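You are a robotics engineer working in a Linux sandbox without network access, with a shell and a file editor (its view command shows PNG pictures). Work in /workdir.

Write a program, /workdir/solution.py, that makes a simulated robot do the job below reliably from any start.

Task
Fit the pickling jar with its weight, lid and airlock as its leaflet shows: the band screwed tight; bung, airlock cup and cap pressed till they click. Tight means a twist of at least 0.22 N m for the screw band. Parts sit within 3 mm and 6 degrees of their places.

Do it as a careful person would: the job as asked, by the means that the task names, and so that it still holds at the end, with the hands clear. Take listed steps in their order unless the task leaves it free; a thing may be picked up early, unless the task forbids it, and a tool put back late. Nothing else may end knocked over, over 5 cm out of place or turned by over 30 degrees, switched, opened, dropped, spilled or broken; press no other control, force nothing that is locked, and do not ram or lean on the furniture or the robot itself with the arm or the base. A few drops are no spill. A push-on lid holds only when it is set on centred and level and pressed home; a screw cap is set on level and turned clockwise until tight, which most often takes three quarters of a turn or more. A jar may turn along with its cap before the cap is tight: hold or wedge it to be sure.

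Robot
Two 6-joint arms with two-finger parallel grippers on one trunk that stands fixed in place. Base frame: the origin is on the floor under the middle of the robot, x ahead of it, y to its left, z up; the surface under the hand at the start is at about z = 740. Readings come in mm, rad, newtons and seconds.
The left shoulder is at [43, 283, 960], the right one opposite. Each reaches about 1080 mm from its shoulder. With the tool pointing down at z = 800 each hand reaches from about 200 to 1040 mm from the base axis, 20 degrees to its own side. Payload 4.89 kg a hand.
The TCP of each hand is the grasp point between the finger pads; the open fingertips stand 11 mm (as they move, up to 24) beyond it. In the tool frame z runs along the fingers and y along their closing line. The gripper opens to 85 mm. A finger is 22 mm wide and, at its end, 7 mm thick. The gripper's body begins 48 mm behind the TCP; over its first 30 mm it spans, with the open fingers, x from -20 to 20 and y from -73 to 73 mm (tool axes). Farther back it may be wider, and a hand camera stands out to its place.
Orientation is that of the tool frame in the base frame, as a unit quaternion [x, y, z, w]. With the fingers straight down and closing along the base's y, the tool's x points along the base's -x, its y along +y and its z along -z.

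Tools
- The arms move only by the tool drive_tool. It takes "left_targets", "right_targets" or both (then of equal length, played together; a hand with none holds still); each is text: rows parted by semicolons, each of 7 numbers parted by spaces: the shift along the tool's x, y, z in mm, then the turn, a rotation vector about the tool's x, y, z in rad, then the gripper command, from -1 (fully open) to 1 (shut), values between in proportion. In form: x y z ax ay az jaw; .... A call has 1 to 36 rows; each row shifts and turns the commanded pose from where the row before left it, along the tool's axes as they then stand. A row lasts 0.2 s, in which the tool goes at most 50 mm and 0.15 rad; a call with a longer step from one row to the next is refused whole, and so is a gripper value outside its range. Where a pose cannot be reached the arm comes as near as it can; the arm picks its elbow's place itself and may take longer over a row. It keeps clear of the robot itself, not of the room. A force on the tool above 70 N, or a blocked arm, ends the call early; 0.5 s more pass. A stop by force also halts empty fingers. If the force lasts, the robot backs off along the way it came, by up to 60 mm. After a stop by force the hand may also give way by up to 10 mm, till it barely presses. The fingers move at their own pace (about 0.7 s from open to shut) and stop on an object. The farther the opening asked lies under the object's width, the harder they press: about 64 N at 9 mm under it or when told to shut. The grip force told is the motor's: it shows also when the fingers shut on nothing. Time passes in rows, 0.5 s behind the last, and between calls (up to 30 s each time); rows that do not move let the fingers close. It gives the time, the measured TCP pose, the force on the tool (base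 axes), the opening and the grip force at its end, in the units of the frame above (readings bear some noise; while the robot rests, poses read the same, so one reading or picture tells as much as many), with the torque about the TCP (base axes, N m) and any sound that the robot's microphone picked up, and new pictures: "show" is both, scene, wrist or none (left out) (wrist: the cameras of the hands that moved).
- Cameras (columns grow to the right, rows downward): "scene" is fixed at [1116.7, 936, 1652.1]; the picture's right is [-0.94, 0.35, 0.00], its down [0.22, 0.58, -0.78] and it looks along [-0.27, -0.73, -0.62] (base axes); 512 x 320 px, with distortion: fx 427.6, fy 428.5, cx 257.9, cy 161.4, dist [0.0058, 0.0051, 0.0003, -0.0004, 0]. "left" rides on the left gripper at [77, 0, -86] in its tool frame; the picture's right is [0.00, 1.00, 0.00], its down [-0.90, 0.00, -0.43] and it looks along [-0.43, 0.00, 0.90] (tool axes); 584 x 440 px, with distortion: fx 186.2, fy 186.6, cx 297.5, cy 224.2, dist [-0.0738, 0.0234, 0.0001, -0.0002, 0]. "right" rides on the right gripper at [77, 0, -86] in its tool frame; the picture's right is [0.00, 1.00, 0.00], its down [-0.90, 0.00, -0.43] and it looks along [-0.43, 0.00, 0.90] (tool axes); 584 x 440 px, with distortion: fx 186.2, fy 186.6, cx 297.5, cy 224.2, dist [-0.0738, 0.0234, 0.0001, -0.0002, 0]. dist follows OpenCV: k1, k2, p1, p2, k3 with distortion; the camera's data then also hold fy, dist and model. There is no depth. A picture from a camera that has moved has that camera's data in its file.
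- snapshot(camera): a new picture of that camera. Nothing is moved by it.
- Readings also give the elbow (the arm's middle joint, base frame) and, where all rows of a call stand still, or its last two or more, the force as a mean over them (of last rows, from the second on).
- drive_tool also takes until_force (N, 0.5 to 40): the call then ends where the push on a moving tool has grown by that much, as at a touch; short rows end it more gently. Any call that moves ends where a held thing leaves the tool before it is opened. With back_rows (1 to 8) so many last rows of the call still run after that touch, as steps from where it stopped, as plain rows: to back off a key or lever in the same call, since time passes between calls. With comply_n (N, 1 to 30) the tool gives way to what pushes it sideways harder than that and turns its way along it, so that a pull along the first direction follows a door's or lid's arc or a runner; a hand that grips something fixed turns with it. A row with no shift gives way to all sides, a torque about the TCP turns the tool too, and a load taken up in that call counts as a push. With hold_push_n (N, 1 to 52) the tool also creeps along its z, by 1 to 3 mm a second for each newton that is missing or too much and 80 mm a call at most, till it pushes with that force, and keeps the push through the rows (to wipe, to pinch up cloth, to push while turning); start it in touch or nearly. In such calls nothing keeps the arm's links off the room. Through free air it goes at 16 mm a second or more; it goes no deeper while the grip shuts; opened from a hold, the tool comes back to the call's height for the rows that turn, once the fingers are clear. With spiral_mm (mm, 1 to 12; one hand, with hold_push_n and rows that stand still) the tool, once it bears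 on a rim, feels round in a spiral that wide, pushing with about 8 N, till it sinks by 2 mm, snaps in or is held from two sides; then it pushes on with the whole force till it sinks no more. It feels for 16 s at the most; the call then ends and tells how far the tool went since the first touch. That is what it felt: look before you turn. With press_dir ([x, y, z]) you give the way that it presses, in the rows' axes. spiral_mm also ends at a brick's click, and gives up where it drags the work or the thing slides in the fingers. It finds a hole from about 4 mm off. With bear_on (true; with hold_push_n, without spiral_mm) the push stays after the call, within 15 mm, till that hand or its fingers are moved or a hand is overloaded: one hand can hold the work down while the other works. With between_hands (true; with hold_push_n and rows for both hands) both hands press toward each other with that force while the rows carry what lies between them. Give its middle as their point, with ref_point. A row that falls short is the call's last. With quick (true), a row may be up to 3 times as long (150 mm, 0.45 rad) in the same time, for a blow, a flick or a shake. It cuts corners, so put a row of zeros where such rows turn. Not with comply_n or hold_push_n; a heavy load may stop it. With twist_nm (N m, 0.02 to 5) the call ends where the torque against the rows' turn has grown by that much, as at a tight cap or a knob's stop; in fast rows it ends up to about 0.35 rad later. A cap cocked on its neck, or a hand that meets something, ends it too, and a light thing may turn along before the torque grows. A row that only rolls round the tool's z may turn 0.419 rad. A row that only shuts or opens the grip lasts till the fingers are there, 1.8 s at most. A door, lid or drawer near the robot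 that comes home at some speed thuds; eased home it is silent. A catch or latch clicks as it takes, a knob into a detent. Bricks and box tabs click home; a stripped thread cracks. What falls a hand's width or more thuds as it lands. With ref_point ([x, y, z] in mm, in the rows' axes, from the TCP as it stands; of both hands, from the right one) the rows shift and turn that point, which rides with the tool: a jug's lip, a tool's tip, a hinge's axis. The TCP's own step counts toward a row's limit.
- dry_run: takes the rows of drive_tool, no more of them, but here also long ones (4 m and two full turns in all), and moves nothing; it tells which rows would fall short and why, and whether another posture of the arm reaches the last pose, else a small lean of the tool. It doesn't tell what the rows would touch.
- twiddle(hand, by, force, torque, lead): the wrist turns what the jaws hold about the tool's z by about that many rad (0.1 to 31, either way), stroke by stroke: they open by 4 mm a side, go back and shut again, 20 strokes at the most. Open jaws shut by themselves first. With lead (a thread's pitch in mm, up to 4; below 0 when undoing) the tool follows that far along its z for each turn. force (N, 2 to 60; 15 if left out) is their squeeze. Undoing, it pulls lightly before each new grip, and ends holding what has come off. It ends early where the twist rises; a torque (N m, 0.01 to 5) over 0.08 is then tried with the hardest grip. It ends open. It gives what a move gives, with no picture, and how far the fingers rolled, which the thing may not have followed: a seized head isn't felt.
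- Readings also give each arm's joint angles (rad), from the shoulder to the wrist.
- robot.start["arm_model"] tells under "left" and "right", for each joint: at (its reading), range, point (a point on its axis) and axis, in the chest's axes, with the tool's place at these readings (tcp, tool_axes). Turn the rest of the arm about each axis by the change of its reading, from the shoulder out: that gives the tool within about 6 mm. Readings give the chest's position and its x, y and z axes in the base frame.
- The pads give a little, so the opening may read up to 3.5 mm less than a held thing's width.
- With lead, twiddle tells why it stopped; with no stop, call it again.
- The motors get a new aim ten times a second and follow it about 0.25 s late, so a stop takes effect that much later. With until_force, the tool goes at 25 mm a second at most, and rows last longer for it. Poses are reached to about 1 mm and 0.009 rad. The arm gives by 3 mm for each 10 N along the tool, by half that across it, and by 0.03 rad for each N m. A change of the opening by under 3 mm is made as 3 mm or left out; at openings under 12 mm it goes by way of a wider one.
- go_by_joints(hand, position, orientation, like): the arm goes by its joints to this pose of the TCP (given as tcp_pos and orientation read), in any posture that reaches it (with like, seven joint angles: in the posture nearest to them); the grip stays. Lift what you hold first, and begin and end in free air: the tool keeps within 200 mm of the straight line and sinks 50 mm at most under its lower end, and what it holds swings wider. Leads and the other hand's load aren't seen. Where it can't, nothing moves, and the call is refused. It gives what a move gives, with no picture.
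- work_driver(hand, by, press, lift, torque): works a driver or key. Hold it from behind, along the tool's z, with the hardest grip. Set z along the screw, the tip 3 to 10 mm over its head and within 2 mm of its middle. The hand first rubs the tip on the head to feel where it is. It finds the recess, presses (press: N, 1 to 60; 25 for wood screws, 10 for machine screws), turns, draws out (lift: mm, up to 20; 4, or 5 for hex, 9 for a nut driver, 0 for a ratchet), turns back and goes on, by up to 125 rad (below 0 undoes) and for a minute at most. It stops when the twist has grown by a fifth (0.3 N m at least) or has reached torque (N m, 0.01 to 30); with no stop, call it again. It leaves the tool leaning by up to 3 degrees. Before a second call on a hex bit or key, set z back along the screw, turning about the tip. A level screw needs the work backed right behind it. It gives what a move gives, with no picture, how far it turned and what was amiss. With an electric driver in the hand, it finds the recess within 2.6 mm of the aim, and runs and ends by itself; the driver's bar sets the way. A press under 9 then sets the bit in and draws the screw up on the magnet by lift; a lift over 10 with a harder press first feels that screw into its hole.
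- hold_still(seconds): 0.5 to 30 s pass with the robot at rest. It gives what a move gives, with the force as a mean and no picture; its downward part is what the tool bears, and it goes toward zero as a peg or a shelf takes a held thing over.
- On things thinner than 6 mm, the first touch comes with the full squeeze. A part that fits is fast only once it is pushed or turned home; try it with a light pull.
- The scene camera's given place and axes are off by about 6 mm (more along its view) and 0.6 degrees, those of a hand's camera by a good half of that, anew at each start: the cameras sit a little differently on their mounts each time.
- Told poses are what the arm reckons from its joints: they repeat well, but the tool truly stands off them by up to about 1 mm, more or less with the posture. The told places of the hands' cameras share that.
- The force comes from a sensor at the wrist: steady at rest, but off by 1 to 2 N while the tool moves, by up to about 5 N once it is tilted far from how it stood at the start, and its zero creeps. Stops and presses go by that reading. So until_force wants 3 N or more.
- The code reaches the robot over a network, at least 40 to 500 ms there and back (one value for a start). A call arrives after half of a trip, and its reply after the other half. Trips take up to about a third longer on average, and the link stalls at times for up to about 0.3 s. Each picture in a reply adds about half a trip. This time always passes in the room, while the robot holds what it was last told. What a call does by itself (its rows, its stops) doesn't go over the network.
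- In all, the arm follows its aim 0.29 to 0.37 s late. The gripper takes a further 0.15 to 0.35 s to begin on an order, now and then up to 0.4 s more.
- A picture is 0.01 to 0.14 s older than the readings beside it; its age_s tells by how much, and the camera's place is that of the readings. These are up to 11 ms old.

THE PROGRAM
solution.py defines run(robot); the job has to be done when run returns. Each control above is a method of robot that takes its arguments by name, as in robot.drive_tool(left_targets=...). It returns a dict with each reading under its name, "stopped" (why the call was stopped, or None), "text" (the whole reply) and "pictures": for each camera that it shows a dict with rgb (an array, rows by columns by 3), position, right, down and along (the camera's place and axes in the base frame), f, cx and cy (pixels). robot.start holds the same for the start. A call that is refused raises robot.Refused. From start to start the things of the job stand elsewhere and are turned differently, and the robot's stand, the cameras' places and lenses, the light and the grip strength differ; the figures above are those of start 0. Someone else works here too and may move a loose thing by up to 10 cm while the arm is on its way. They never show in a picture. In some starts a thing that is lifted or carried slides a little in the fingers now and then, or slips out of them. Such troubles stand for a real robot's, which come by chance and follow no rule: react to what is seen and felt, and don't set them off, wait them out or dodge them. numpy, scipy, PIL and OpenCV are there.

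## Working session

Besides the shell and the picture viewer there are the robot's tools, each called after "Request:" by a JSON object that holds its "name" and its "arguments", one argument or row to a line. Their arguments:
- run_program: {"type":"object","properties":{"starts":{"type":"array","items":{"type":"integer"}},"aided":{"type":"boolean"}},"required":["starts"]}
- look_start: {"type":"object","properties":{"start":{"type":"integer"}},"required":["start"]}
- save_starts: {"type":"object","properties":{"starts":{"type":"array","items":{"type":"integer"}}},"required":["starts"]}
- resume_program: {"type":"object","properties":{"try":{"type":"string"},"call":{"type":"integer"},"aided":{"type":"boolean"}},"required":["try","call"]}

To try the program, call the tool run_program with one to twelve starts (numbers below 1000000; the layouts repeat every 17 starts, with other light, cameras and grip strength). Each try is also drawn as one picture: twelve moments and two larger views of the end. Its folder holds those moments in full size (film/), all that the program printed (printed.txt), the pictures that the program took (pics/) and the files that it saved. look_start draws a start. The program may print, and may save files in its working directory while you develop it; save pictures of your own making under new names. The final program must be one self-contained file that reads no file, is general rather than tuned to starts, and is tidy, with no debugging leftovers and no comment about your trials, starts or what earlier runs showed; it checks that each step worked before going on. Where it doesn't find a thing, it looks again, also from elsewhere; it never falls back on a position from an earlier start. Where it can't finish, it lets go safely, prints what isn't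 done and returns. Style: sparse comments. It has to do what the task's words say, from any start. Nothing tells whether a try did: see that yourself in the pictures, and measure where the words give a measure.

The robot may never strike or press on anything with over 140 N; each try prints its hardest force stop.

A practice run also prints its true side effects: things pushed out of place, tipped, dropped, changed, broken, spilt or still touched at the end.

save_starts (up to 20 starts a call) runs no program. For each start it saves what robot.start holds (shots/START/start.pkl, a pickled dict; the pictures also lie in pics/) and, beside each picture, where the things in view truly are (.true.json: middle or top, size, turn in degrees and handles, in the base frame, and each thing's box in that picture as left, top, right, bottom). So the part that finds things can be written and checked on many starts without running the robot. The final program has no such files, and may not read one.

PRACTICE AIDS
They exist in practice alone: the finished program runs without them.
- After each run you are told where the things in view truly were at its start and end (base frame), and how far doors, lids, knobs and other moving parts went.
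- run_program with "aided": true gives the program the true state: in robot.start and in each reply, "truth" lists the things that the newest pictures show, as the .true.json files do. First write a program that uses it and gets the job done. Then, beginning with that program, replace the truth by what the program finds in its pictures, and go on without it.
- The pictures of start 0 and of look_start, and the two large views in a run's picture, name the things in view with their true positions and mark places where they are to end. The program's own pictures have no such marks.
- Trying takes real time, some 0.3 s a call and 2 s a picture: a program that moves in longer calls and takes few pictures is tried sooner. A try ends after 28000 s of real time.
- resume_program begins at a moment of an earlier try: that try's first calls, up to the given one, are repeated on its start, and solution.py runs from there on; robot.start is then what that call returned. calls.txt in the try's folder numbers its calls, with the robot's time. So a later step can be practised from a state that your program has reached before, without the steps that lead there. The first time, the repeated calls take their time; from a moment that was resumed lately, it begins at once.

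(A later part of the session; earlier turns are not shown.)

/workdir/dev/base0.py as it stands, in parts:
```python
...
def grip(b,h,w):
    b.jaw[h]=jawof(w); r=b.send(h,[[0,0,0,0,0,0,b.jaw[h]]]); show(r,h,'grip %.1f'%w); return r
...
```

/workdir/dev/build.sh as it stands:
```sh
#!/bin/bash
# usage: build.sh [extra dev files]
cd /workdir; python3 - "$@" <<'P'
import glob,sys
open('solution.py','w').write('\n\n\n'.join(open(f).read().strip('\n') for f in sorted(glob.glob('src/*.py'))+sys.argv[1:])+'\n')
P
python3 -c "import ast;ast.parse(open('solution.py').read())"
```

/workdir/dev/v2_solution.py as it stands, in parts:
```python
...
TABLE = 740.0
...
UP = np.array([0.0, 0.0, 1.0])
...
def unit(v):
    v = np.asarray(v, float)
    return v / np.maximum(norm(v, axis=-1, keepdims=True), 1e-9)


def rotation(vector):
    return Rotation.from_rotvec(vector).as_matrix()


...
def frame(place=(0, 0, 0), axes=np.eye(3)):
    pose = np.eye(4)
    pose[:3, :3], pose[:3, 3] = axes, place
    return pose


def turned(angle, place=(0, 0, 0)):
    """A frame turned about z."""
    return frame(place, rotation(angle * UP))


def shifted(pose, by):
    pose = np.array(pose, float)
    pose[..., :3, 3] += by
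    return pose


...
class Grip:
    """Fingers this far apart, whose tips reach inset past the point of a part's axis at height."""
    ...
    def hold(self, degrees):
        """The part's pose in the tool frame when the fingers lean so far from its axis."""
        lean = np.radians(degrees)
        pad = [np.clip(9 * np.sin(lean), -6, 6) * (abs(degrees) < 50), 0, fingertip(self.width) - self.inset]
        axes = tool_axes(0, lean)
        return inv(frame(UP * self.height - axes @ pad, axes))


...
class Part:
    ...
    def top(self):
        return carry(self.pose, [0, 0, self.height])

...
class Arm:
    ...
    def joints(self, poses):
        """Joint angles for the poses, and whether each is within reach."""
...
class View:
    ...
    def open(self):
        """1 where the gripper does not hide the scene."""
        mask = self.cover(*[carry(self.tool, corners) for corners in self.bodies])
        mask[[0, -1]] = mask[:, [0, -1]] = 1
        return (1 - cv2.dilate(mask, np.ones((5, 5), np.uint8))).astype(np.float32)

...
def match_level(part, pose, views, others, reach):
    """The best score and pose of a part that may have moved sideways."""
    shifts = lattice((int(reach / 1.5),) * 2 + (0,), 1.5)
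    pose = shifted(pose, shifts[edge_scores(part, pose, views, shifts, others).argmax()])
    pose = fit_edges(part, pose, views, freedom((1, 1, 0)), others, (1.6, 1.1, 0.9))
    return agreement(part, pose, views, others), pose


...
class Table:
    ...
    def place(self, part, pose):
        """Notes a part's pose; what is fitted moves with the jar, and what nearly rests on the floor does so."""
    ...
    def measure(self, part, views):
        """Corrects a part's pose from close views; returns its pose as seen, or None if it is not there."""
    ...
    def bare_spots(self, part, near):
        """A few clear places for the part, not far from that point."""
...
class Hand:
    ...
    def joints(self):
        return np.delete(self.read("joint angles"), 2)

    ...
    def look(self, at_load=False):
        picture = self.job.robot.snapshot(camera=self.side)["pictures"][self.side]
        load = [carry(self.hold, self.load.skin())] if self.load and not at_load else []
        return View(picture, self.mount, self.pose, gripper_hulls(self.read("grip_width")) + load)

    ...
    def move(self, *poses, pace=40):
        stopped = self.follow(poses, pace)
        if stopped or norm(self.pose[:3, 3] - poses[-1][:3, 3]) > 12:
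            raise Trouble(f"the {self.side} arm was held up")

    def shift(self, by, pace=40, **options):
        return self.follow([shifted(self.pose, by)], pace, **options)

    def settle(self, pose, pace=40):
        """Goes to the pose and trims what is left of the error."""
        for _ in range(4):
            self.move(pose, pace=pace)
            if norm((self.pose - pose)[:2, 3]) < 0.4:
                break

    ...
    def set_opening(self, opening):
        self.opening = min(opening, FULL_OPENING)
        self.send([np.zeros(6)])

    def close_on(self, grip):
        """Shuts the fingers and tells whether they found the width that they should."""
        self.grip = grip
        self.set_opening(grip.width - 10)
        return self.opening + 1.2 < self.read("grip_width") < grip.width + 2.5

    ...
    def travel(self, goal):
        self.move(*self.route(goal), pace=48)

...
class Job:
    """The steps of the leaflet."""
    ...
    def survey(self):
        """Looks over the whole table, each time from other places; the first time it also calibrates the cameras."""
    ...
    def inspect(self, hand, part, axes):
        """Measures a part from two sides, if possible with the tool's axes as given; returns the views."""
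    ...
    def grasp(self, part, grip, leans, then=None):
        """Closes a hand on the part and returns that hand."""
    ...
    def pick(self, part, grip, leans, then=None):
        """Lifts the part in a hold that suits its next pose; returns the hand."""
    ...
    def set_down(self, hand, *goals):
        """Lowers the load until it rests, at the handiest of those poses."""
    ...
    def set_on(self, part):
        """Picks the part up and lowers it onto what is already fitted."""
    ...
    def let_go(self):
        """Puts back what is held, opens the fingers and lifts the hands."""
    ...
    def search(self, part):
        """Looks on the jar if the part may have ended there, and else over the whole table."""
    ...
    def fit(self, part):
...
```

```bash
cd /workdir; for r in 023_start545 023_start555 024_start567; do echo $r; awk '/over lid/{f=1} f&&/^  c|insp|held|Trying/{print; n++} /FITTED lid/{f=0} /over band/{g=1} g&&/^  c|insp|held|Trying/&&!/travel/{print} /screw/{exit}' runs/$r/log.txt | grep -v 'travel\|^P' | cut -c1-125 | sed 's/<set_on//;s/  */ /g' ; done
```

```text
023_start545
 held 0.00 0.75 [680.7 -63. 897.3] tilt 0 ERR [-0.3 -0. 0.3] 0
 c198 360.6 r move<settle [680.8 -63. 915. ] F [0.3 0.3 0.1] T0.03 w26.5/37 q-0.72 
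 c199 363.2 r shift [681. -63.4 905.2] F [0.1 0. 1. ] T0.00 w26.5/38 q-0.72 stopped in row 9 (right hand): the forc
 c200 364.9 r set_opening<release [681. -63.4 905.2] F [ 0.3 -0.1 0.4] T0.00 w29.6/0 q-0.72 
 c201 366.4 r set_opening<release [681. -63.4 905.2] F [ 0.2 -0.1 0.3] T0.00 w37.7/0 q-0.72 
 c202 367.8 r move<release [680.8 -63.4 937.8] F [ 0. 0.1 -0.2] T0.00 w37.7/0 q-0.72 
 insp 2 lid [680.3 -63.2 880.1] tilt 0 ERR [-0.7 0.8 1.1] 0 mz -6.4
 held 0.00 0.80 [680. -62.5 898.1] tilt 0 ERR [0. 0.5 0.1] 0
 c227 402.3 r move<settle [680.1 -62.7 906.4] F [-0.1 0. -0.4] T0.02 w58.8/39 q-0.71 
 c228 403.4 r move<settle [680.5 -64.3 906.5] F [ 0.1 0.2 -0.3] T0.01 w58.8/40 q-0.71 
 c229 404.4 r move<settle [680.4 -62.7 906.4] F [ 0.1 0.2 -0.7] T0.00 w58.8/40 q-0.71 
 c230 405.4 r move<settle [680. -62.8 907.4] F [-0.4 0.1 -0.5] T0.00 w58.8/39 q-0.72 
 c231 408.0 r shift [680.8 -63.5 898.3] F [ 0.9 -0.6 -1. ] T0.00 w58.8/40 q-0.72 stopped in row 9 (right hand): the f
 c232 409.2 r move [680.1 -62.6 915.4] F [ 0.4 0.3 -0.7] T0.00 w58.8/39 q-0.72 
 held 0.00 0.81 [680.1 -62.5 898.7] tilt 0 ERR [0.1 0.5 0.7] 0
 c234 410.6 r move<settle [679.4 -62.4 906.3] F [0.2 0.2 0.1] T0.01 w58.8/39 q-0.70 
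 c235 411.6 r move<settle [680.2 -63.1 906.1] F [ 0. 0.3 -0.2] T0.00 w58.8/39 q-0.72 
 c236 412.7 r move<settle [679.1 -62.7 907.1] F [ 0.1 0.3 -0.2] T0.00 w58.8/39 q-0.70 
 c237 413.9 r move<settle [680.5 -62.3 907.3] F [ 0.3 0. -0.4] T0.00 w58.8/39 q-0.71 
 c238 416.4 r shift [680.9 -62.8 898.6] F [ 0.6 -0.6 -0.1] T0.01 w58.8/39 q-0.72 stopped in row 9 (right hand): the f
 c239 417.7 r move [680. -63.6 914.8] F [ 0.1 0.3 -0.7] T0.00 w58.8/39 q-0.72 
 held 0.00 0.76 [680. -63.5 898.1] tilt 0 ERR [0. 0.5 0.1] 0
 c241 419.1 r move<settle [681. -64. 907.2] F [0.3 0.5 0. ] T0.01 w58.8/39 q-0.71 
 c242 420.1 r move<settle [680.4 -64.8 906.9] F [ 0.2 0.3 -0.2] T0.01 w58.8/39 q-0.71 
 c243 421.2 r move<settle [680.3 -63.1 906.4] F [ 0. 0.1 -0.4] T0.00 w58.8/39 q-0.72 
 c244 422.2 r move<settle [680.6 -64.7 906.5] F [ 0. 0.2 -0.4] T0.01 w58.8/39 q-0.72 
 c245 425.2 r shift [680.5 -63.8 893.6] F [-0.3 2.2 0.2] T0.00 w58.8/39 q-0.72 stopped in row 11 (right hand): the 
 c246 426.9 r set_opening<release [680.2 -64.5 893.7] F [0.1 0.2 0. ] T0.01 w60.5/0 q-0.72 
 c247 428.3 r set_opening<release [680.2 -64.5 893.7] F [0. 0.3 0.1] T0.00 w69.7/0 q-0.72 
 c248 429.8 r move<release [680.4 -64.6 927.8] F [ 0.3 0.2 -0.1] T0.00 w69.7/0 q-0.72 
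 insp 2 band [680.2 -62.9 877.2] tilt 0 ERR [-0.8 1.1 0.2] 0 mz -6.5
 c253 434.8 r set_opening<reach_for<grasp [743.5 -26.7 925.2] F [-0.3 0.2 -0.3] T0.00 w69.7/0 q-0.70 
 insp 2 band [680.2 -63. 877.6] tilt 0 ERR [-0.8 1. 0.6] 0 mz -6.5
 c259 442.2 r grasp<screw [680.2 -62.6 908.8] F [-0.1 0.5 -0.2] T0.01 w69.7/0 q-0.01 
023_start555
 held 0.00 0.69 [741.1 -28. 897.2] tilt 0 ERR [ 1.1 -1. 0.2] 0
 c154 304.2 r move<settle [739.9 -28.2 914.6] F [ 0.4 -0.2 0.8] T-0.02 w25.7/56 q1.23 
 c155 305.7 r move<settle [741.4 -28.4 914.9] F [-0.3 -0.2 -0.4] T-0.03 w25.7/55 q1.22 
 c156 307.2 r move<settle [741. -27.7 914.9] F [ 0.6 -0.4 -0.2] T-0.05 w25.7/56 q1.22 
 c157 308.6 r move<settle [741. -27.6 915. ] F [ 0.6 -0.2 -0.6] T-0.06 w25.7/55 q1.22 
 c158 311.7 r shift [741. -28.5 904.9] F [ 0.4 -0.5 0.7] T-0.03 w25.7/55 q1.22 stopped in row 9 (right hand): the f
 c159 313.6 r set_opening<release [741. -28.4 904.9] F [ 0.3 -0.2 0.1] T-0.02 w28.8/0 q1.23 
 c160 315.4 r set_opening<release [741. -28.4 904.9] F [ 0.5 -0.3 -0.1] T-0.02 w37.5/0 q1.23 
 c161 317.4 r move<release [740.8 -28.4 937.1] F [0.4 0.2 0. ] T-0.07 w37.5/0 q1.23 
 insp 2 lid [740.8 -27.6 879.6] tilt 0 ERR [ 0.8 -0.6 0.6] 0 mz 0.5
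 held 0.00 0.80 [741.8 -27.5 898.4] tilt 0 ERR [ 0.8 -0.5 -0.6] 0
 c188 369.4 r move<settle [740.1 -27.9 906.6] F [ 0.1 0.6 -0.3] T-0.02 w58.9/52 q1.75 
 c189 370.9 r move<settle [740.9 -28.7 905.8] F [-0.4 -0.7 0.1] T-0.03 w58.9/52 q1.74 
 c190 372.4 r move<settle [740.7 -28.3 906.7] F [-0.2 -0.1 0. ] T-0.04 w58.9/52 q1.74 
 c191 375.8 r shift [740.2 -28.5 893.2] F [-0.4 0.1 0.2] T-0.02 w58.9/52 q1.74 stopped in row 11 (right hand): the 
 c192 377.9 r set_opening<release [740.9 -27.7 893.5] F [ 0. -0.4 0.1] T-0.03 w60.8/0 q1.74 
 c193 379.8 r set_opening<release [740.9 -27.7 893.5] F [ 0.1 -0.1 0.1] T-0.04 w69.8/0 q1.74 
 c194 381.7 r move<release [740.9 -28. 927.8] F [0. 0.1 0.4] T-0.07 w69.8/0 q1.74 
 insp 2 band [741.1 -27.9 876.5] tilt 0 ERR [ 1.1 -0.9 -0.5] 0 mz 0.5
 c199 389.0 r set_opening<reach_for<grasp [716.1 -95.7 925.7] F [ 0.5 -0.2 0. ] T-0.05 w69.8/0 q1.67 
 insp 2 band [741.1 -27.7 876.9] tilt 0 ERR [ 1.1 -0.7 -0.1] 0 mz 0.5
 c205 399.0 r grasp<screw [740.8 -28.2 908.8] F [0. 0.1 0.3] T0.00 w69.8/0 q0.70 
024_start567
 held 0.00 0.78 [652.4 -40.5 897.4] tilt 0 ERR [ 1.4 -0.5 0.4] 0
 c155 249.1 r move<settle [651.7 -39.6 914.8] F [ 0. -0.4 0.4] T0.00 w26.9/48 q0.73 
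 c156 250.1 r move<settle [651.8 -39.7 914.9] F [-0.3 -0.3 0.4] T0.00 w26.9/47 q0.73 
 c157 252.9 r shift [652.4 -39.2 905.1] F [ 0. -0.2 1.1] T0.01 w26.9/48 q0.73 stopped in row 9 (right hand): the fo
 c158 254.5 r set_opening<release [652.4 -39.2 905.1] F [-0.1 -0.1 0.4] T0.02 w28.6/0 q0.73 
 c159 255.7 r set_opening<release [652.4 -39.2 905.1] F [ 0.2 -0.1 0.5] T0.01 w37.7/0 q0.73 
 c160 257.1 r move<release [651.8 -39.2 937.4] F [-0.3 -0.2 -0.1] T-0.02 w37.7/0 q0.73 
 insp 2 lid [652.3 -39.5 879.8] tilt 0 ERR [ 1.3 -0.5 0.8] 0 mz 1.7
 held 0.00 0.69 [652.6 -39.4 898.6] tilt 0 ERR [ 0.6 -0.4 0.6] 0
 c188 291.1 r move<settle [652.3 -38.8 905.8] F [ 0.1 -0.4 0.1] T0.00 w58.8/47 q0.73 
 c189 292.1 r move<settle [651.3 -39.1 905.7] F [0.1 0.3 0.2] T0.01 w58.8/47 q0.73 
 c190 293.1 r move<settle [651.3 -39.2 906.6] F [-0.1 0.1 0. ] T0.00 w58.8/47 q0.73 
 c191 294.1 r move<settle [652.4 -38.9 905.5] F [ 0.2 -0.2 -0.2] T0.00 w58.8/47 q0.73 
 c192 296.0 r shift [652.2 -38.8 900.7] F [ 0. 0.1 -0.3] T-0.01 w58.8/47 q0.73 stopped in row 7 (right hand): the f
 c193 297.2 r move [651.5 -39. 914.4] F [-0.1 -0.2 -0.6] T0.00 w58.8/47 q0.73 
 held 0.00 0.71 [652. -39.4 898.3] tilt 0 ERR [ 1. -0.4 0.3] -1
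 c195 298.5 r move<settle [651. -39.1 905.6] F [-0.3 -0.1 0. ] T0.00 w58.8/47 q0.73 
 c196 299.5 r move<settle [651.2 -39.1 906.9] F [-0.2 0.1 -0.2] T0.00 w58.8/47 q0.73 
 c197 300.5 r move<settle [650.6 -38.2 905.6] F [ 0.2 -0.3 0.1] T0.00 w58.8/47 q0.72 
 c198 301.5 r move<settle [652. -38.9 906.4] F [-0.2 -0.1 -0.4] T0.00 w58.8/47 q0.73 
 c199 303.9 r shift [652. -38.8 897.6] F [ 0.3 -0.1 -0.3] T-0.01 w58.8/47 q0.73 stopped in row 9 (right hand): the f
 c200 305.1 r move [651.4 -39.6 913.6] F [ 0. 0.2 -0.5] T-0.01 w58.8/47 q0.73 
 held 0.00 0.68 [652. -40. 897.5] tilt 0 ERR [-0. 0. -0.5] 0
 c202 306.4 r move<settle [652. -40.7 906.3] F [-0.2 -0.3 0. ] T0.00 w58.8/47 q0.73 
 c203 307.3 r move<settle [651.8 -39.7 906. ] F [ 0. -0.1 -0.1] T-0.01 w58.8/47 q0.73 
 c204 309.3 r shift [652.2 -39.7 901.2] F [-0.1 -0.4 0.2] T0.00 w58.8/48 q0.73 stopped in row 7 (right hand): the fo
 c205 310.5 r move [652.1 -38.3 914.7] F [-0.6 -0.2 -0.6] T-0.01 w58.8/48 q0.73 
 held 0.00 0.71 [652.6 -38.6 898.6] tilt 0 ERR [ 0.6 -0.6 -0.4] -1
 c207 311.7 r move<settle [652.8 -38.2 906.1] F [-0.1 -0.3 0.5] T0.01 w58.8/47 q0.73 
 c208 312.7 r move<settle [652.7 -38.2 905.9] F [-0.1 -0.1 0.2] T0.01 w58.8/48 q0.73 
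 c209 315.6 r shift [652.2 -38.5 893.2] F [-0.3 0.1 0.4] T0.00 w58.8/47 q0.73 stopped in row 11 (right hand): the f
 c210 317.2 r set_opening<release [652.2 -38.5 893.2] F [-0.3 -0.3 0.5] T0.00 w60.5/0 q0.73 
 c211 318.6 r set_opening<release [652.2 -38.5 893.2] F [-0.3 -0.1 0.4] T0.00 w69.7/0 q0.73 
 c212 320.0 r move<release [651.7 -38.7 926.9] F [ 0. -0.3 -0.6] T-0.02 w69.7/0 q0.73 
 insp 2 band [652.7 -38.5 877.4] tilt 0 ERR [ 0.7 -0.5 0.4] 0 mz 1.7
 c217 324.6 r set_opening<reach_for<grasp [698.6 -95.3 924.7] F [-0.2 0.1 -0.2] T-0.01 w69.7/0 q0.63 
 insp 2 band [652.6 -38.1 876.7] tilt 0 ERR [ 0.6 -0.1 -0.3] 0 mz 1.7
 c223 332.4 r grasp<screw [652.9 -38.3 907.9] F [ 0. -0.3 0.3] T0.00 w69.7/0 q-0.84 
```

```bash
cd /workdir
cat > dev/exp1.py <<'E'
class Tr:
    def __init__(s,r): s.r=r; s.start=r.start; s.Refused=r.Refused; s.T={}; s.n=0
    def drive_tool(s,**k):
        s.n+=1
        if s.n>900: raise SystemExit
        return s.r.drive_tool(**k)
    def snapshot(s,camera):
        r=s.r.snapshot(camera=camera)
        for t in r.get('truth') or []: s.T[t['name']]=np.array(t['centre'])
        return r
def retry(job,part,f):
    for k in range(5):
        try:
            if k: job.let_go()
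            if k and lost: job.search(part)
            return f()
        except Trouble as t: lost=isinstance(t,Lost)
def bell_exp(job,tr,log):
    bell=job.bell
    hand=retry(job,bell,lambda: job.pick(bell,bell.grip,(0,)))
    spot=job.table.bare_spots(bell,(760,hand.sign*200,TABLE))[0]
    job.set_down(hand,frame(spot)); axes=hand.pose[:3,:3]
    job.table.place(bell,bell.pose); job.inspect(hand,bell,axes); xy=bell.pose[:2,3]
    y=unit(axes[:,1]*[1,1,0]); B=np.array([np.cross(y,-UP),y])
    S=dict(A=(36.5,[2.2]),B=(36.5,[]),C=(36.5,[0.8]),D=(36.5,[-2,2.2]),E=(39.9,[2.2]))
    for k in range(45):
        name=list(S)[k%5]; h,steps=S[name]; grip=Grip(24,h,4.5); hold=grip.hold(0)
        pose=frame((*xy,spot[2]),axes@hold[:3,:3])@inv(hold)
        if not k: hand.travel(shifted(pose,45*UP))
        hand.move(pose,pace=6); hand.close_on(grip); z=hand.pose[2,3]
        hand.shift(UP*(49.5-h),6)
        at=frame((*xy,spot[2]+hand.pose[2,3]-z)); a=hand.look(); ta=tr.T['airlock bell']
        sa,pa=match_level(bell,at,[a],[],3)
        for p in steps+[11]: hand.set_opening(24+p)
        b=hand.look(); tb=tr.T['airlock bell']
        sb,pb=match_level(bell,frame((*pa[:2,3],spot[2])),[b],[],9); xy=pb[:2,3]
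        if abs(tb[2]-spot[2]-20.3)>2: log('fell',name,tb); return
        if norm(xy-tb[:2])>2.5: xy=tb[:2]
        log('bell',name,*(B@(pb-pa)[:3,3]).round(2),*(B@(tb-ta)).round(2),round(sa,2),round(sb,2))
def weight_exp(job,tr,log):
    job.fit(job.follower); part=job.weight
    retry(job,part,lambda: job.set_on(part)); rng=np.random.default_rng(1)
    S=dict(old=[(2.8,k*np.pi/6) for k in range(14)],
           s44=[(4.4-k*2.2/36,k*np.pi/6) for k in range(37)],
           s40=[(4.0-k*1.6/36,k*np.pi/9) for k in range(37)])
    for k in range(12):
        name=list(S)[k%3]
        hand=retry(job,part,lambda: job.grasp(job.jar, Grip(10, 130, 3.5, 7), (0,)))
        hand.set_opening(17)
        pose = hand.pose @ turned(np.copysign(np.pi / 2, -hand.arm.inward * hand.joints[5]))
        pose[:2, 3] = job.jar.top[:2]
        hand.settle(pose); hand.set_opening(0); j0=tr.T['pickling jar']
        hand.move(shifted(pose,rotation(rng.uniform(0,7)*UP)@(5.2,0,1.5)),pace=1.6)
        hand.move(*[shifted(pose, rotation(a * UP) @ (r, 0, 1.5)) for r,a in S[name]], pace=1.6 if name=='old' else 2.5)
        hand.settle(shifted(pose, 1.5 * UP), 1.6)
        hand.shift(-3 * UP, 1, until_force=3.5)
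        hand.set_opening(17)
        hand.move(shifted(hand.pose, 35 * UP), pace=12)
        job.table.measure(job.jar, job.inspect(hand, part, hand.pose[:3, :3])); j=tr.T['pickling jar']
        log('weight',name,*(part.middle-job.jar.top)[:2].round(2),*(tr.T['stone weight']-j)[:2],*(tr.T['pickle follower']-j)[:2],*(j-j0)[:2])
def run(robot):
    tr=Tr(robot); job=Job(tr)
    with open('exp.txt','w') as f:
        log=lambda *a: print(*a,file=f,flush=True)
        try:
            job.survey()
            (bell_exp if int(robot.start['left_tcp_pos'][0])%2 else weight_exp)(job,tr,log)
        except (Exception,SystemExit):
            import traceback; log(traceback.format_exc())
E
dev/build.sh dev/exp1.py
```

```text
(no output)
```

Request:
{"name": "run_program", "arguments": {
  "starts": [650,651,652,653,654,655,656,657],
  "aided": true
}}

```text
start 650: the program ran to its end; ended at 186 s after 91 calls; force stops 0; side effects: none; picture: runs/027_start650/film.png
truly, at the start (base frame, mm): pickling jar middle [747.0, -3.0, 807.0], turned -1.0 degrees; pickle follower middle [881.0, -123.0, 766.0], turned -149.0 degrees; stone weight middle [791.0, -254.0, 759.0], turned 110.0 degrees; pickling lid middle [773.0, -133.0, 756.0], turned 90.0 degrees; airlock bell middle [828.0, 263.0, 766.0], turned 130.0 degrees; screw band middle [867.0, -227.0, 754.0], turned 0.0 degrees; rubber bung middle [784.0, 217.0, 756.0], turned -159.0 degrees; airlock cup middle [966.0, 166.0, 757.0], turned -6.0 degrees; airlock cap middle [923.0, 360.0, 746.0], turned -117.0 degrees; pickling leaflet middle [576.0, 19.0, 873.0], turned 94.0 degrees; jar lid tray middle [820.0, -180.0, 746.0], turned 90.0 degrees; airlock tray middle [825.0, 212.0, 751.0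], turned 89.0 degrees; green t-shirt middle [741.0, -462.0, 772.0], its own corners (two of the hem, then the upper outer ends) [[745.0, -541.0, 741.0], [737.0, -469.0, 741.0], [839.0, -413.0, 741.0], [664.0, -517.0, 741.0]], the middle of its top edge [763.0, -378.0, 745.0], 21% lying open
truly, at the end (base frame, mm): pickling jar middle [747.0, -3.0, 807.0], turned -1.0 degrees; pickle follower middle [881.0, -123.0, 766.0], turned -149.0 degrees; stone weight middle [791.0, -254.0, 759.0], turned 110.0 degrees; pickling lid middle [773.0, -133.0, 756.0], turned 90.0 degrees; airlock bell middle [866.0, 35.0, 752.0], turned 87.0 degrees; screw band middle [867.0, -227.0, 754.0], turned 0.0 degrees; rubber bung middle [784.0, 217.0, 756.0], turned -159.0 degrees; airlock cup middle [966.0, 166.0, 757.0], turned -6.0 degrees; airlock cap middle [923.0, 360.0, 746.0], turned -117.0 degrees; airlock tray middle [825.0, 212.0, 751.0], turned 89.0 degrees; jar lid tray middle [820.0, -180.0, 746.0], turned 90.0 degrees; pickling leaflet middle [576.0, 19.0, 873.0], turned 94.0 degrees; green t-shirt middle [741.0, -462.0, 772.0], its own corners (two of the hem, then the upper outer ends) [[745.0, -541.0, 741.0], [737.0, -469.0, 741.0], [839.0, -413.0, 741.0], [664.0, -517.0, 741.0]], the middle of its top edge [763.0, -378.0, 745.0], 21% lying open

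start 651: the program ran to its end; ended at 167 s after 90 calls; force stops 0; side effects: none; picture: runs/027_start651/film.png
truly, at the start (base frame, mm): pickling jar middle [619.0, -12.0, 807.0], turned -116.0 degrees; pickle follower middle [739.0, -166.0, 766.0], turned 165.0 degrees; stone weight middle [633.0, -373.0, 753.0], turned 66.0 degrees; pickling lid middle [637.0, -181.0, 756.0], turned 99.0 degrees; airlock bell middle [644.0, 132.0, 766.0], turned 33.0 degrees; screw band middle [717.0, -277.0, 754.0], turned 0.0 degrees; rubber bung middle [689.0, 118.0, 756.0], turned -99.0 degrees; airlock cup middle [621.0, 203.0, 779.0], turned 0.0 degrees; airlock cap middle [749.0, 318.0, 746.0], turned -178.0 degrees; pickling leaflet middle [407.0, -111.0, 873.0], turned 91.0 degrees; jar lid tray middle [670.0, -230.0, 746.0], turned 90.0 degrees; airlock tray middle [670.0, 170.0, 751.0], turned 90.0 degrees; green t-shirt middle [591.0, -512.0, 772.0], its own corners (two of the hem, then the upper outer ends) [[595.0, -591.0, 741.0], [587.0, -519.0, 741.0], [689.0, -463.0, 741.0], [514.0, -567.0, 741.0]], the middle of its top edge [613.0, -428.0, 745.0], 21% lying open
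truly, at the end (base frame, mm): pickling jar middle [619.0, -12.0, 807.0], turned -116.0 degrees; pickle follower middle [739.0, -166.0, 766.0], turned 165.0 degrees; stone weight middle [633.0, -373.0, 753.0], turned 66.0 degrees; pickling lid middle [637.0, -181.0, 756.0], turned 99.0 degrees; airlock bell middle [856.0, -163.0, 752.0], turned 4.0 degrees; screw band middle [717.0, -277.0, 754.0], turned 0.0 degrees; rubber bung middle [689.0, 118.0, 756.0], turned -99.0 degrees; airlock cup middle [621.0, 203.0, 779.0], turned 0.0 degrees; airlock cap middle [749.0, 318.0, 746.0], turned -178.0 degrees; jar lid tray middle [670.0, -230.0, 746.0], turned 90.0 degrees; airlock tray middle [670.0, 170.0, 751.0], turned 90.0 degrees; green t-shirt middle [591.0, -512.0, 772.0], its own corners (two of the hem, then the upper outer ends) [[595.0, -591.0, 741.0], [587.0, -519.0, 741.0], [689.0, -463.0, 741.0], [514.0, -567.0, 741.0]], the middle of its top edge [613.0, -428.0, 745.0], 21% lying open; pickling leaflet middle [407.0, -111.0, 873.0], turned 91.0 degrees

start 652: the program ran to its end; ended at 744 s after 454 calls; force stops 0; side effects: none; picture: runs/027_start652/film.png
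truly, at the start (base frame, mm): pickling jar middle [651.0, -41.0, 807.0], turned 64.0 degrees; pickle follower middle [789.0, -157.0, 766.0], turned 9.0 degrees; stone weight middle [693.0, -246.0, 759.0], turned 90.0 degrees; pickling lid middle [673.0, -183.0, 756.0], turned 90.0 degrees; airlock bell middle [674.0, 152.0, 766.0], turned -53.0 degrees; screw band middle [767.0, -277.0, 754.0], turned 0.0 degrees; rubber bung middle [735.0, 160.0, 756.0], turned -15.0 degrees; airlock cup middle [628.0, 234.0, 779.0], turned 48.0 degrees; airlock cap middle [796.0, 204.0, 752.0], turned 17.0 degrees; pickling leaflet middle [464.0, -67.0, 873.0], turned 90.0 degrees; jar lid tray middle [720.0, -230.0, 746.0], turned 90.0 degrees; airlock tray middle [723.0, 169.0, 751.0], turned 94.0 degrees
truly, at the end (base frame, mm): pickling jar middle [659.0, -31.0, 807.0], turned -174.0 degrees; pickle follower middle [660.0, -29.0, 852.0], turned 16.0 degrees; stone weight middle [660.0, -29.0, 849.0], turned 110.0 degrees; pickling lid middle [673.0, -183.0, 756.0], turned 90.0 degrees; airlock bell middle [674.0, 152.0, 766.0], turned -53.0 degrees; screw band middle [767.0, -277.0, 754.0], turned 0.0 degrees; rubber bung middle [735.0, 160.0, 756.0], turned -15.0 degrees; airlock cup middle [628.0, 234.0, 779.0], turned 48.0 degrees; airlock cap middle [796.0, 204.0, 752.0], turned 17.0 degrees; airlock tray middle [723.0, 169.0, 751.0], turned 94.0 degrees; pickling leaflet middle [464.0, -67.0, 873.0], turned 90.0 degrees; jar lid tray middle [720.0, -230.0, 746.0], turned 90.0 degrees

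start 653: the program ran to its end; ended at 167 s after 94 calls; force stops 0; side effects: none; picture: runs/027_start653/film.png
truly, at the start (base frame, mm): pickling jar middle [824.0, 8.0, 807.0], turned 72.0 degrees; pickle follower middle [867.0, -133.0, 766.0], turned 90.0 degrees; stone weight middle [722.0, -333.0, 753.0], turned 1.0 degrees; pickling lid middle [773.0, -133.0, 756.0], turned 90.0 degrees; airlock bell middle [754.0, 253.0, 766.0], turned -122.0 degrees; screw band middle [797.0, -216.0, 754.0], turned -144.0 degrees; rubber bung middle [928.0, 199.0, 750.0], turned -59.0 degrees; airlock cup middle [861.0, 185.0, 779.0], turned -1.0 degrees; airlock cap middle [1080.0, 251.0, 746.0], turned -18.0 degrees; pickling leaflet middle [576.0, -61.0, 873.0], turned 84.0 degrees; green t-shirt middle [741.0, -462.0, 772.0], its own corners (two of the hem, then the upper outer ends) [[745.0, -541.0, 741.0], [737.0, -469.0, 741.0], [839.0, -413.0, 741.0], [664.0, -517.0, 741.0]], the middle of its top edge [763.0, -378.0, 745.0], 21% lying open; jar lid tray middle [820.0, -180.0, 746.0], turned 90.0 degrees
truly, at the end (base frame, mm): pickling jar middle [824.0, 8.0, 807.0], turned 72.0 degrees; pickle follower middle [867.0, -133.0, 766.0], turned 90.0 degrees; stone weight middle [722.0, -333.0, 753.0], turned 1.0 degrees; pickling lid middle [773.0, -133.0, 756.0], turned 90.0 degrees; airlock bell middle [762.0, 178.0, 758.0], turned -36.0 degrees; screw band middle [797.0, -216.0, 754.0], turned -144.0 degrees; rubber bung middle [928.0, 199.0, 750.0], turned -59.0 degrees; airlock cup middle [861.0, 185.0, 779.0], turned -1.0 degrees; airlock cap middle [1080.0, 251.0, 746.0], turned -18.0 degrees; airlock tray middle [814.0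, 230.0, 751.0], turned 90.0 degrees; pickling leaflet middle [576.0, -61.0, 873.0], turned 84.0 degrees; green t-shirt middle [741.0, -462.0, 772.0], its own corners (two of the hem, then the upper outer ends) [[745.0, -541.0, 741.0], [737.0, -469.0, 741.0], [839.0, -413.0, 741.0], [664.0, -517.0, 741.0]], the middle of its top edge [763.0, -378.0, 745.0], 21% lying open; jar lid tray middle [820.0, -180.0, 746.0], turned 90.0 degrees

start 654: the program ran to its end; ended at 683 s after 461 calls; force stops 0; side effects: none; picture: runs/027_start654/film.png
truly, at the start (base frame, mm): pickling jar middle [731.0, 8.0, 807.0], turned 36.0 degrees; pickle follower middle [817.0, -133.0, 766.0], turned 90.0 degrees; stone weight middle [742.0, -207.0, 759.0], turned -174.0 degrees; pickling lid middle [723.0, -133.0, 756.0], turned 90.0 degrees; airlock bell middle [783.0, 294.0, 766.0], turned 161.0 degrees; screw band middle [750.0, -322.0, 748.0], turned -7.0 degrees; rubber bung middle [812.0, 111.0, 751.0], turned -147.0 degrees; airlock cup middle [706.0, 206.0, 763.0], turned -20.0 degrees; airlock cap middle [805.0, 383.0, 746.0], turned 30.0 degrees; pickling leaflet middle [524.0, 5.0, 873.0], turned 89.0 degrees; airlock tray middle [770.0, 220.0, 751.0], turned 90.0 degrees; jar lid tray middle [770.0, -180.0, 746.0], turned 90.0 degrees
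truly, at the end (base frame, mm): pickling jar middle [732.0, 9.0, 807.0], turned 157.0 degrees; pickle follower middle [733.0, 10.0, 852.0], turned 99.0 degrees; stone weight middle [732.0, 10.0, 849.0], turned -155.0 degrees; pickling lid middle [723.0, -133.0, 756.0], turned 90.0 degrees; airlock bell middle [783.0, 294.0, 766.0], turned 161.0 degrees; screw band middle [750.0, -322.0, 748.0], turned -7.0 degrees; rubber bung middle [812.0, 111.0, 751.0], turned -147.0 degrees; airlock cup middle [706.0, 206.0, 763.0], turned -20.0 degrees; airlock cap middle [805.0, 383.0, 746.0], turned 30.0 degrees; airlock tray middle [770.0, 220.0, 751.0], turned 90.0 degrees; pickling leaflet middle [524.0, 5.0, 873.0], turned 89.0 degrees; jar lid tray middle [770.0, -180.0, 746.0], turned 90.0 degrees

start 655: the program ran to its end; ended at 319 s after 233 calls; force stops 0; side effects: none; picture: runs/027_start655/film.png
truly, at the start (base frame, mm): pickling jar middle [830.0, 107.0, 807.0], turned 180.0 degrees; pickle follower middle [867.0, -83.0, 766.0], turned 90.0 degrees; stone weight middle [774.0, -271.0, 753.0], turned -136.0 degrees; pickling lid middle [773.0, -83.0, 756.0], turned 90.0 degrees; airlock bell middle [841.0, 227.0, 766.0], turned -108.0 degrees; screw band middle [800.0, -168.0, 754.0], turned -55.0 degrees; rubber bung middle [907.0, 252.0, 756.0], turned -80.0 degrees; airlock cup middle [679.0, 240.0, 757.0], turned -179.0 degrees; airlock cap middle [865.0, 429.0, 746.0], turned 35.0 degrees; pickling leaflet middle [570.0, 159.0, 873.0], turned 91.0 degrees; jar lid tray middle [820.0, -130.0, 746.0], turned 90.0 degrees; green t-shirt middle [741.0, -412.0, 772.0], its own corners (two of the hem, then the upper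 outer ends) [[745.0, -491.0, 741.0], [737.0, -419.0, 741.0], [839.0, -363.0, 741.0], [664.0, -467.0, 741.0]], the middle of its top edge [763.0, -328.0, 745.0], 21% lying open; airlock tray middle [820.0, 270.0, 751.0], turned 90.0 degrees
truly, at the end (base frame, mm): pickling jar middle [830.0, 107.0, 807.0], turned 180.0 degrees; pickle follower middle [867.0, -83.0, 766.0], turned 90.0 degrees; stone weight middle [774.0, -271.0, 753.0], turned -136.0 degrees; pickling lid middle [773.0, -83.0, 756.0], turned 90.0 degrees; airlock bell middle [814.0, 255.0, 758.0], turned -168.0 degrees; screw band middle [800.0, -168.0, 754.0], turned -55.0 degrees; rubber bung middle [907.0, 253.0, 756.0], turned -80.0 degrees; airlock cup middle [679.0, 240.0, 757.0], turned -179.0 degrees; airlock cap middle [865.0, 429.0, 746.0], turned 35.0 degrees; airlock tray middle [821.0, 271.0, 751.0], turned 90.0 degrees; pickling leaflet middle [570.0, 159.0, 873.0], turned 91.0 degrees; green t-shirt middle [741.0, -412.0, 772.0], its own corners (two of the hem, then the upper outer ends) [[745.0, -491.0, 741.0], [737.0, -419.0, 741.0], [839.0, -363.0, 741.0], [664.0, -467.0, 741.0]], the middle of its top edge [763.0, -328.0, 745.0], 21% lying open; jar lid tray middle [820.0, -130.0, 746.0], turned 90.0 degrees

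start 656: the program ran to its end; ended at 665 s after 439 calls; force stops 0; side effects: none; picture: runs/027_start656/film.png
truly, at the start (base frame, mm): pickling jar middle [762.0, -29.0, 807.0], turned 154.0 degrees; pickle follower middle [798.0, -183.0, 766.0], turned -61.0 degrees; stone weight middle [733.0, -292.0, 759.0], turned 175.0 degrees; pickling lid middle [723.0, -183.0, 756.0], turned 90.0 degrees; airlock bell middle [738.0, 182.0, 766.0], turned -98.0 degrees; screw band middle [817.0, -277.0, 754.0], turned 0.0 degrees; rubber bung middle [690.0, 220.0, 756.0], turned 36.0 degrees; airlock cup middle [895.0, 166.0, 757.0], turned -4.0 degrees; airlock cap middle [810.0, 203.0, 752.0], turned -34.0 degrees; jar lid tray middle [770.0, -230.0, 746.0], turned 90.0 degrees; pickling leaflet middle [534.0, 17.0, 873.0], turned 90.0 degrees; airlock tray middle [770.0, 185.0, 751.0], turned 89.0 degrees; green t-shirt middle [691.0, -512.0, 772.0], its own corners (two of the hem, then the upper outer ends) [[695.0, -591.0, 741.0], [687.0, -519.0, 741.0], [789.0, -463.0, 741.0], [614.0, -567.0, 741.0]], the middle of its top edge [713.0, -428.0, 745.0], 21% lying open
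truly, at the end (base frame, mm): pickling jar middle [756.0, -28.0, 807.0], turned -145.0 degrees; pickle follower middle [757.0, -28.0, 852.0], turned -64.0 degrees; stone weight middle [757.0, -28.0, 849.0], turned 179.0 degrees; pickling lid middle [723.0, -183.0, 756.0], turned 90.0 degrees; airlock bell middle [738.0, 182.0, 766.0], turned -98.0 degrees; screw band middle [817.0, -277.0, 754.0], turned 0.0 degrees; rubber bung middle [690.0, 220.0, 756.0], turned 36.0 degrees; airlock cup middle [895.0, 166.0, 757.0], turned -4.0 degrees; airlock cap middle [810.0, 203.0, 752.0], turned -34.0 degrees; airlock tray middle [770.0, 185.0, 751.0], turned 89.0 degrees; pickling leaflet middle [534.0, 17.0, 873.0], turned 90.0 degrees; jar lid tray middle [770.0, -230.0, 746.0], turned 90.0 degrees

start 657: the program ran to its end; ended at 248 s after 192 calls; force stops 0; side effects: pj bell is still touched; picture: runs/027_start657/film.png
truly, at the start (base frame, mm): pickling jar middle [740.0, -27.0, 807.0], turned 68.0 degrees; pickle follower middle [817.0, -183.0, 766.0], turned 90.0 degrees; stone weight middle [762.0, -274.0, 759.0], turned 167.0 degrees; pickling lid middle [723.0, -183.0, 756.0], turned 90.0 degrees; airlock bell middle [659.0, 278.0, 760.0], turned -89.0 degrees; screw band middle [704.0, -362.0, 748.0], turned 1.0 degrees; rubber bung middle [813.0, 155.0, 756.0], turned 69.0 degrees; airlock cup middle [697.0, 118.0, 763.0], turned -88.0 degrees; airlock cap middle [947.0, 215.0, 746.0], turned -107.0 degrees; pickling leaflet middle [534.0, -131.0, 873.0], turned 90.0 degrees; jar lid tray middle [770.0, -230.0, 746.0], turned 90.0 degrees; green t-shirt middle [691.0, -512.0, 772.0], its own corners (two of the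 hem, then the upper outer ends) [[695.0, -591.0, 741.0], [687.0, -519.0, 741.0], [789.0, -463.0, 741.0], [614.0, -567.0, 741.0]], the middle of its top edge [713.0, -428.0, 745.0], 21% lying open; airlock tray middle [770.0, 170.0, 751.0], turned 90.0 degrees
truly, at the end (base frame, mm): pickling jar middle [740.0, -27.0, 807.0], turned 68.0 degrees; pickle follower middle [817.0, -183.0, 766.0], turned 90.0 degrees; stone weight middle [762.0, -274.0, 759.0], turned 167.0 degrees; pickling lid middle [723.0, -183.0, 756.0], turned 90.0 degrees; airlock bell middle [883.0, 3.0, 764.0], turned -91.0 degrees; screw band middle [704.0, -362.0, 748.0], turned 1.0 degrees; rubber bung middle [813.0, 155.0, 756.0], turned 69.0 degrees; airlock cup middle [697.0, 118.0, 763.0], turned -88.0 degrees; airlock cap middle [947.0, 215.0, 746.0], turned -107.0 degrees; airlock tray middle [770.0, 170.0, 751.0], turned 90.0 degrees; jar lid tray middle [770.0, -230.0, 746.0], turned 90.0 degrees; pickling leaflet middle [534.0, -131.0, 873.0], turned 90.0 degrees; green t-shirt middle [691.0, -512.0, 772.0], its own corners (two of the hem, then the upper outer ends) [[695.0, -591.0, 741.0], [687.0, -519.0, 741.0], [789.0, -463.0, 741.0], [614.0, -567.0, 741.0]], the middle of its top edge [713.0, -428.0, 745.0], 21% lying open
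```

```bash
cd /workdir; cp dev/v2_solution.py solution.py; for d in runs/027_*; do echo $d; cat $d/exp.txt | tail -32 | cut -c1-160; done
```

```text
runs/027_start650
bell A -0.17 1.82 -1.0 1.0 0.47 0.6
bell B 0.17 -0.1 0.0 0.0 0.45 0.62
fell C [866.  35. 752.]
runs/027_start651
bell A -3.8 -1.9 -4.76 -1.82 0.75 0.88
bell B 3.03 13.54 3.74 13.82 0.78 0.88
fell C [ 856. -163.  752.]
runs/027_start652
weight old 0.6 1.82 1.0 3.0 1.0 2.0 0.0 -2.0
weight s44 -1.79 -0.64 -1.0 0.0 -1.0 -1.0 2.0 2.0
weight s40 -0.82 -0.85 -1.0 -1.0 -1.0 -1.0 1.0 2.0
weight old -1.56 0.33 -2.0 0.0 -2.0 0.0 3.0 1.0
weight s44 0.69 -1.07 1.0 -1.0 1.0 -2.0 -1.0 3.0
weight s40 1.57 -0.12 2.0 0.0 2.0 -1.0 -1.0 2.0
weight old -1.74 1.29 -2.0 2.0 -2.0 1.0 2.0 0.0
weight s44 1.21 -0.36 1.0 -1.0 1.0 -1.0 -1.0 2.0
weight s40 -0.87 1.5 0.0 2.0 0.0 2.0 0.0 -1.0
weight old -1.53 0.59 -1.0 1.0 -1.0 0.0 2.0 1.0
weight s44 -1.95 0.66 -2.0 2.0 -2.0 1.0 2.0 -1.0
weight s40 0.9 1.85 1.0 2.0 1.0 2.0 -1.0 0.0
runs/027_start653
bell A -0.62 1.84 -0.27 2.22 0.8 0.82
bell B -0.01 -0.24 0.0 0.0 0.75 0.84
fell C [762. 178. 758.]
runs/027_start654
weight old 1.25 0.49 1.0 1.0 1.0 1.0 -1.0 -1.0
weight s44 -0.99 -0.85 -1.0 -1.0 -1.0 -1.0 1.0 1.0
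weight s40 -1.06 -1.54 -1.0 -1.0 0.0 -1.0 1.0 1.0
weight old -1.55 -0.14 -2.0 0.0 -1.0 0.0 2.0 1.0
weight s44 0.77 -0.56 1.0 0.0 1.0 0.0 -1.0 1.0
weight s40 0.93 -2.05 1.0 -2.0 1.0 -2.0 -1.0 2.0
weight old -1.66 0.03 -2.0 0.0 -1.0 1.0 1.0 -1.0
weight s44 1.56 -0.15 1.0 0.0 1.0 0.0 -2.0 0.0
weight s40 0.57 1.13 0.0 1.0 0.0 1.0 -1.0 -1.0
weight old -1.74 -0.22 -2.0 1.0 -2.0 1.0 2.0 0.0
weight s44 -1.04 -0.42 -1.0 0.0 -1.0 0.0 1.0 0.0
weight s40 0.62 1.35 0.0 1.0 1.0 1.0 -1.0 -2.0
runs/027_start655
bell A 0.24 2.48 -0.25 2.22 0.82 0.88
bell B 0.41 1.62 -0.25 2.22 0.81 0.89
bell C 0.36 5.83 0.77 5.04 0.83 0.88
bell D 0.15 -0.05 0.0 0.0 0.8 0.89
bell E 0.45 2.1 -0.25 2.22 0.84 0.9
bell A 0.8 8.04 0.86 8.2 0.84 0.9
bell B -0.16 -0.25 0.0 0.0 0.81 0.89
bell C 0.3 2.31 0.09 3.16 0.81 0.89
bell D -0.99 1.08 -0.94 0.34 0.81 0.89
bell E 0.29 -3.66 0.85 -3.5 0.84 0.88
bell A 0.47 -1.19 -0.34 -0.94 0.83 0.87
bell B -0.75 -3.48 -1.03 -2.82 0.84 0.88
bell C -0.05 0.08 0.0 0.0 0.82 0.88
bell D -1.02 -3.3 -1.03 -2.82 0.83 0.87
bell E 0.02 1.09 -0.6 1.28 0.83 0.9
bell A -0.88 -2.83 -1.03 -2.82 0.81 0.88
bell B -4.32 0.74 1.6 -21.87 0.84 -0.76
bell C 1.35 5.71 0.0 0.0 0.09 0.89
bell D -0.79 0.98 -0.6 1.28 0.81 0.89
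bell E 1.37 6.64 0.18 6.32 0.83 0.89
bell A 0.33 -1.1 0.6 -1.28 0.81 0.88
bell B 0.32 -9.59 0.67 -9.83 0.84 0.87
fell C [814. 255. 758.]
runs/027_start656
weight old 2.07 -0.05 2.0 0.0 1.0 0.0 -2.0 0.0
weight s44 -0.54 -1.24 -1.0 -1.0 -1.0 0.0 1.0 0.0
weight s40 -1.86 -0.08 -2.0 -1.0 -2.0 0.0 1.0 0.0
weight old -1.76 -0.62 0.0 -1.0 -1.0 -1.0 0.0 1.0
weight s44 -0.12 -2.16 0.0 -2.0 -1.0 -1.0 0.0 1.0
weight s40 1.88 0.03 1.0 0.0 0.0 0.0 -1.0 1.0
weight old -1.1 0.93 -1.0 1.0 -1.0 1.0 -1.0 0.0
weight s44 0.7 -0.15 3.0 -1.0 2.0 0.0 -2.0 1.0
weight s40 -0.18 1.91 0.0 2.0 0.0 2.0 0.0 -2.0
weight old -1.8 0.92 -1.0 0.0 -1.0 0.0 1.0 0.0
weight s44 -0.91 0.02 1.0 0.0 0.0 0.0 -2.0 0.0
weight s40 -0.53 0.22 1.0 0.0 1.0 0.0 -1.0 -1.0
runs/027_start657
bell A -0.21 0.06 -0.94 0.34 0.79 0.9
bell B 0.38 0.17 0.0 0.0 0.81 0.91
bell C -0.08 -0.04 0.0 0.0 0.84 0.91
bell D 1.81 -1.77 1.54 -1.62 0.85 0.92
bell E 1.02 -0.42 0.94 -0.34 0.83 0.91
bell A 0.1 0.07 0.0 0.0 0.85 0.91
bell B 0.2 0.82 0.34 0.94 0.85 0.91
bell C -0.01 -0.01 0.0 0.0 0.82 0.91
bell D -0.88 1.62 -0.25 2.22 0.85 0.9
bell E 1.01 2.31 1.03 2.82 0.84 0.9
bell A 0.19 0.06 0.0 0.0 0.84 0.91
bell B 0.15 -0.05 0.0 0.0 0.83 0.91
bell C 0.71 0.77 0.34 0.94 0.84 0.91
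bell D -0.22 0.03 0.0 0.0 0.83 0.9
bell E -0.11 -1.19 -0.34 -0.94 0.84 0.91
bell A -0.02 0.14 0.0 0.0 0.83 0.9
fell B [883.   3. 764.]
```

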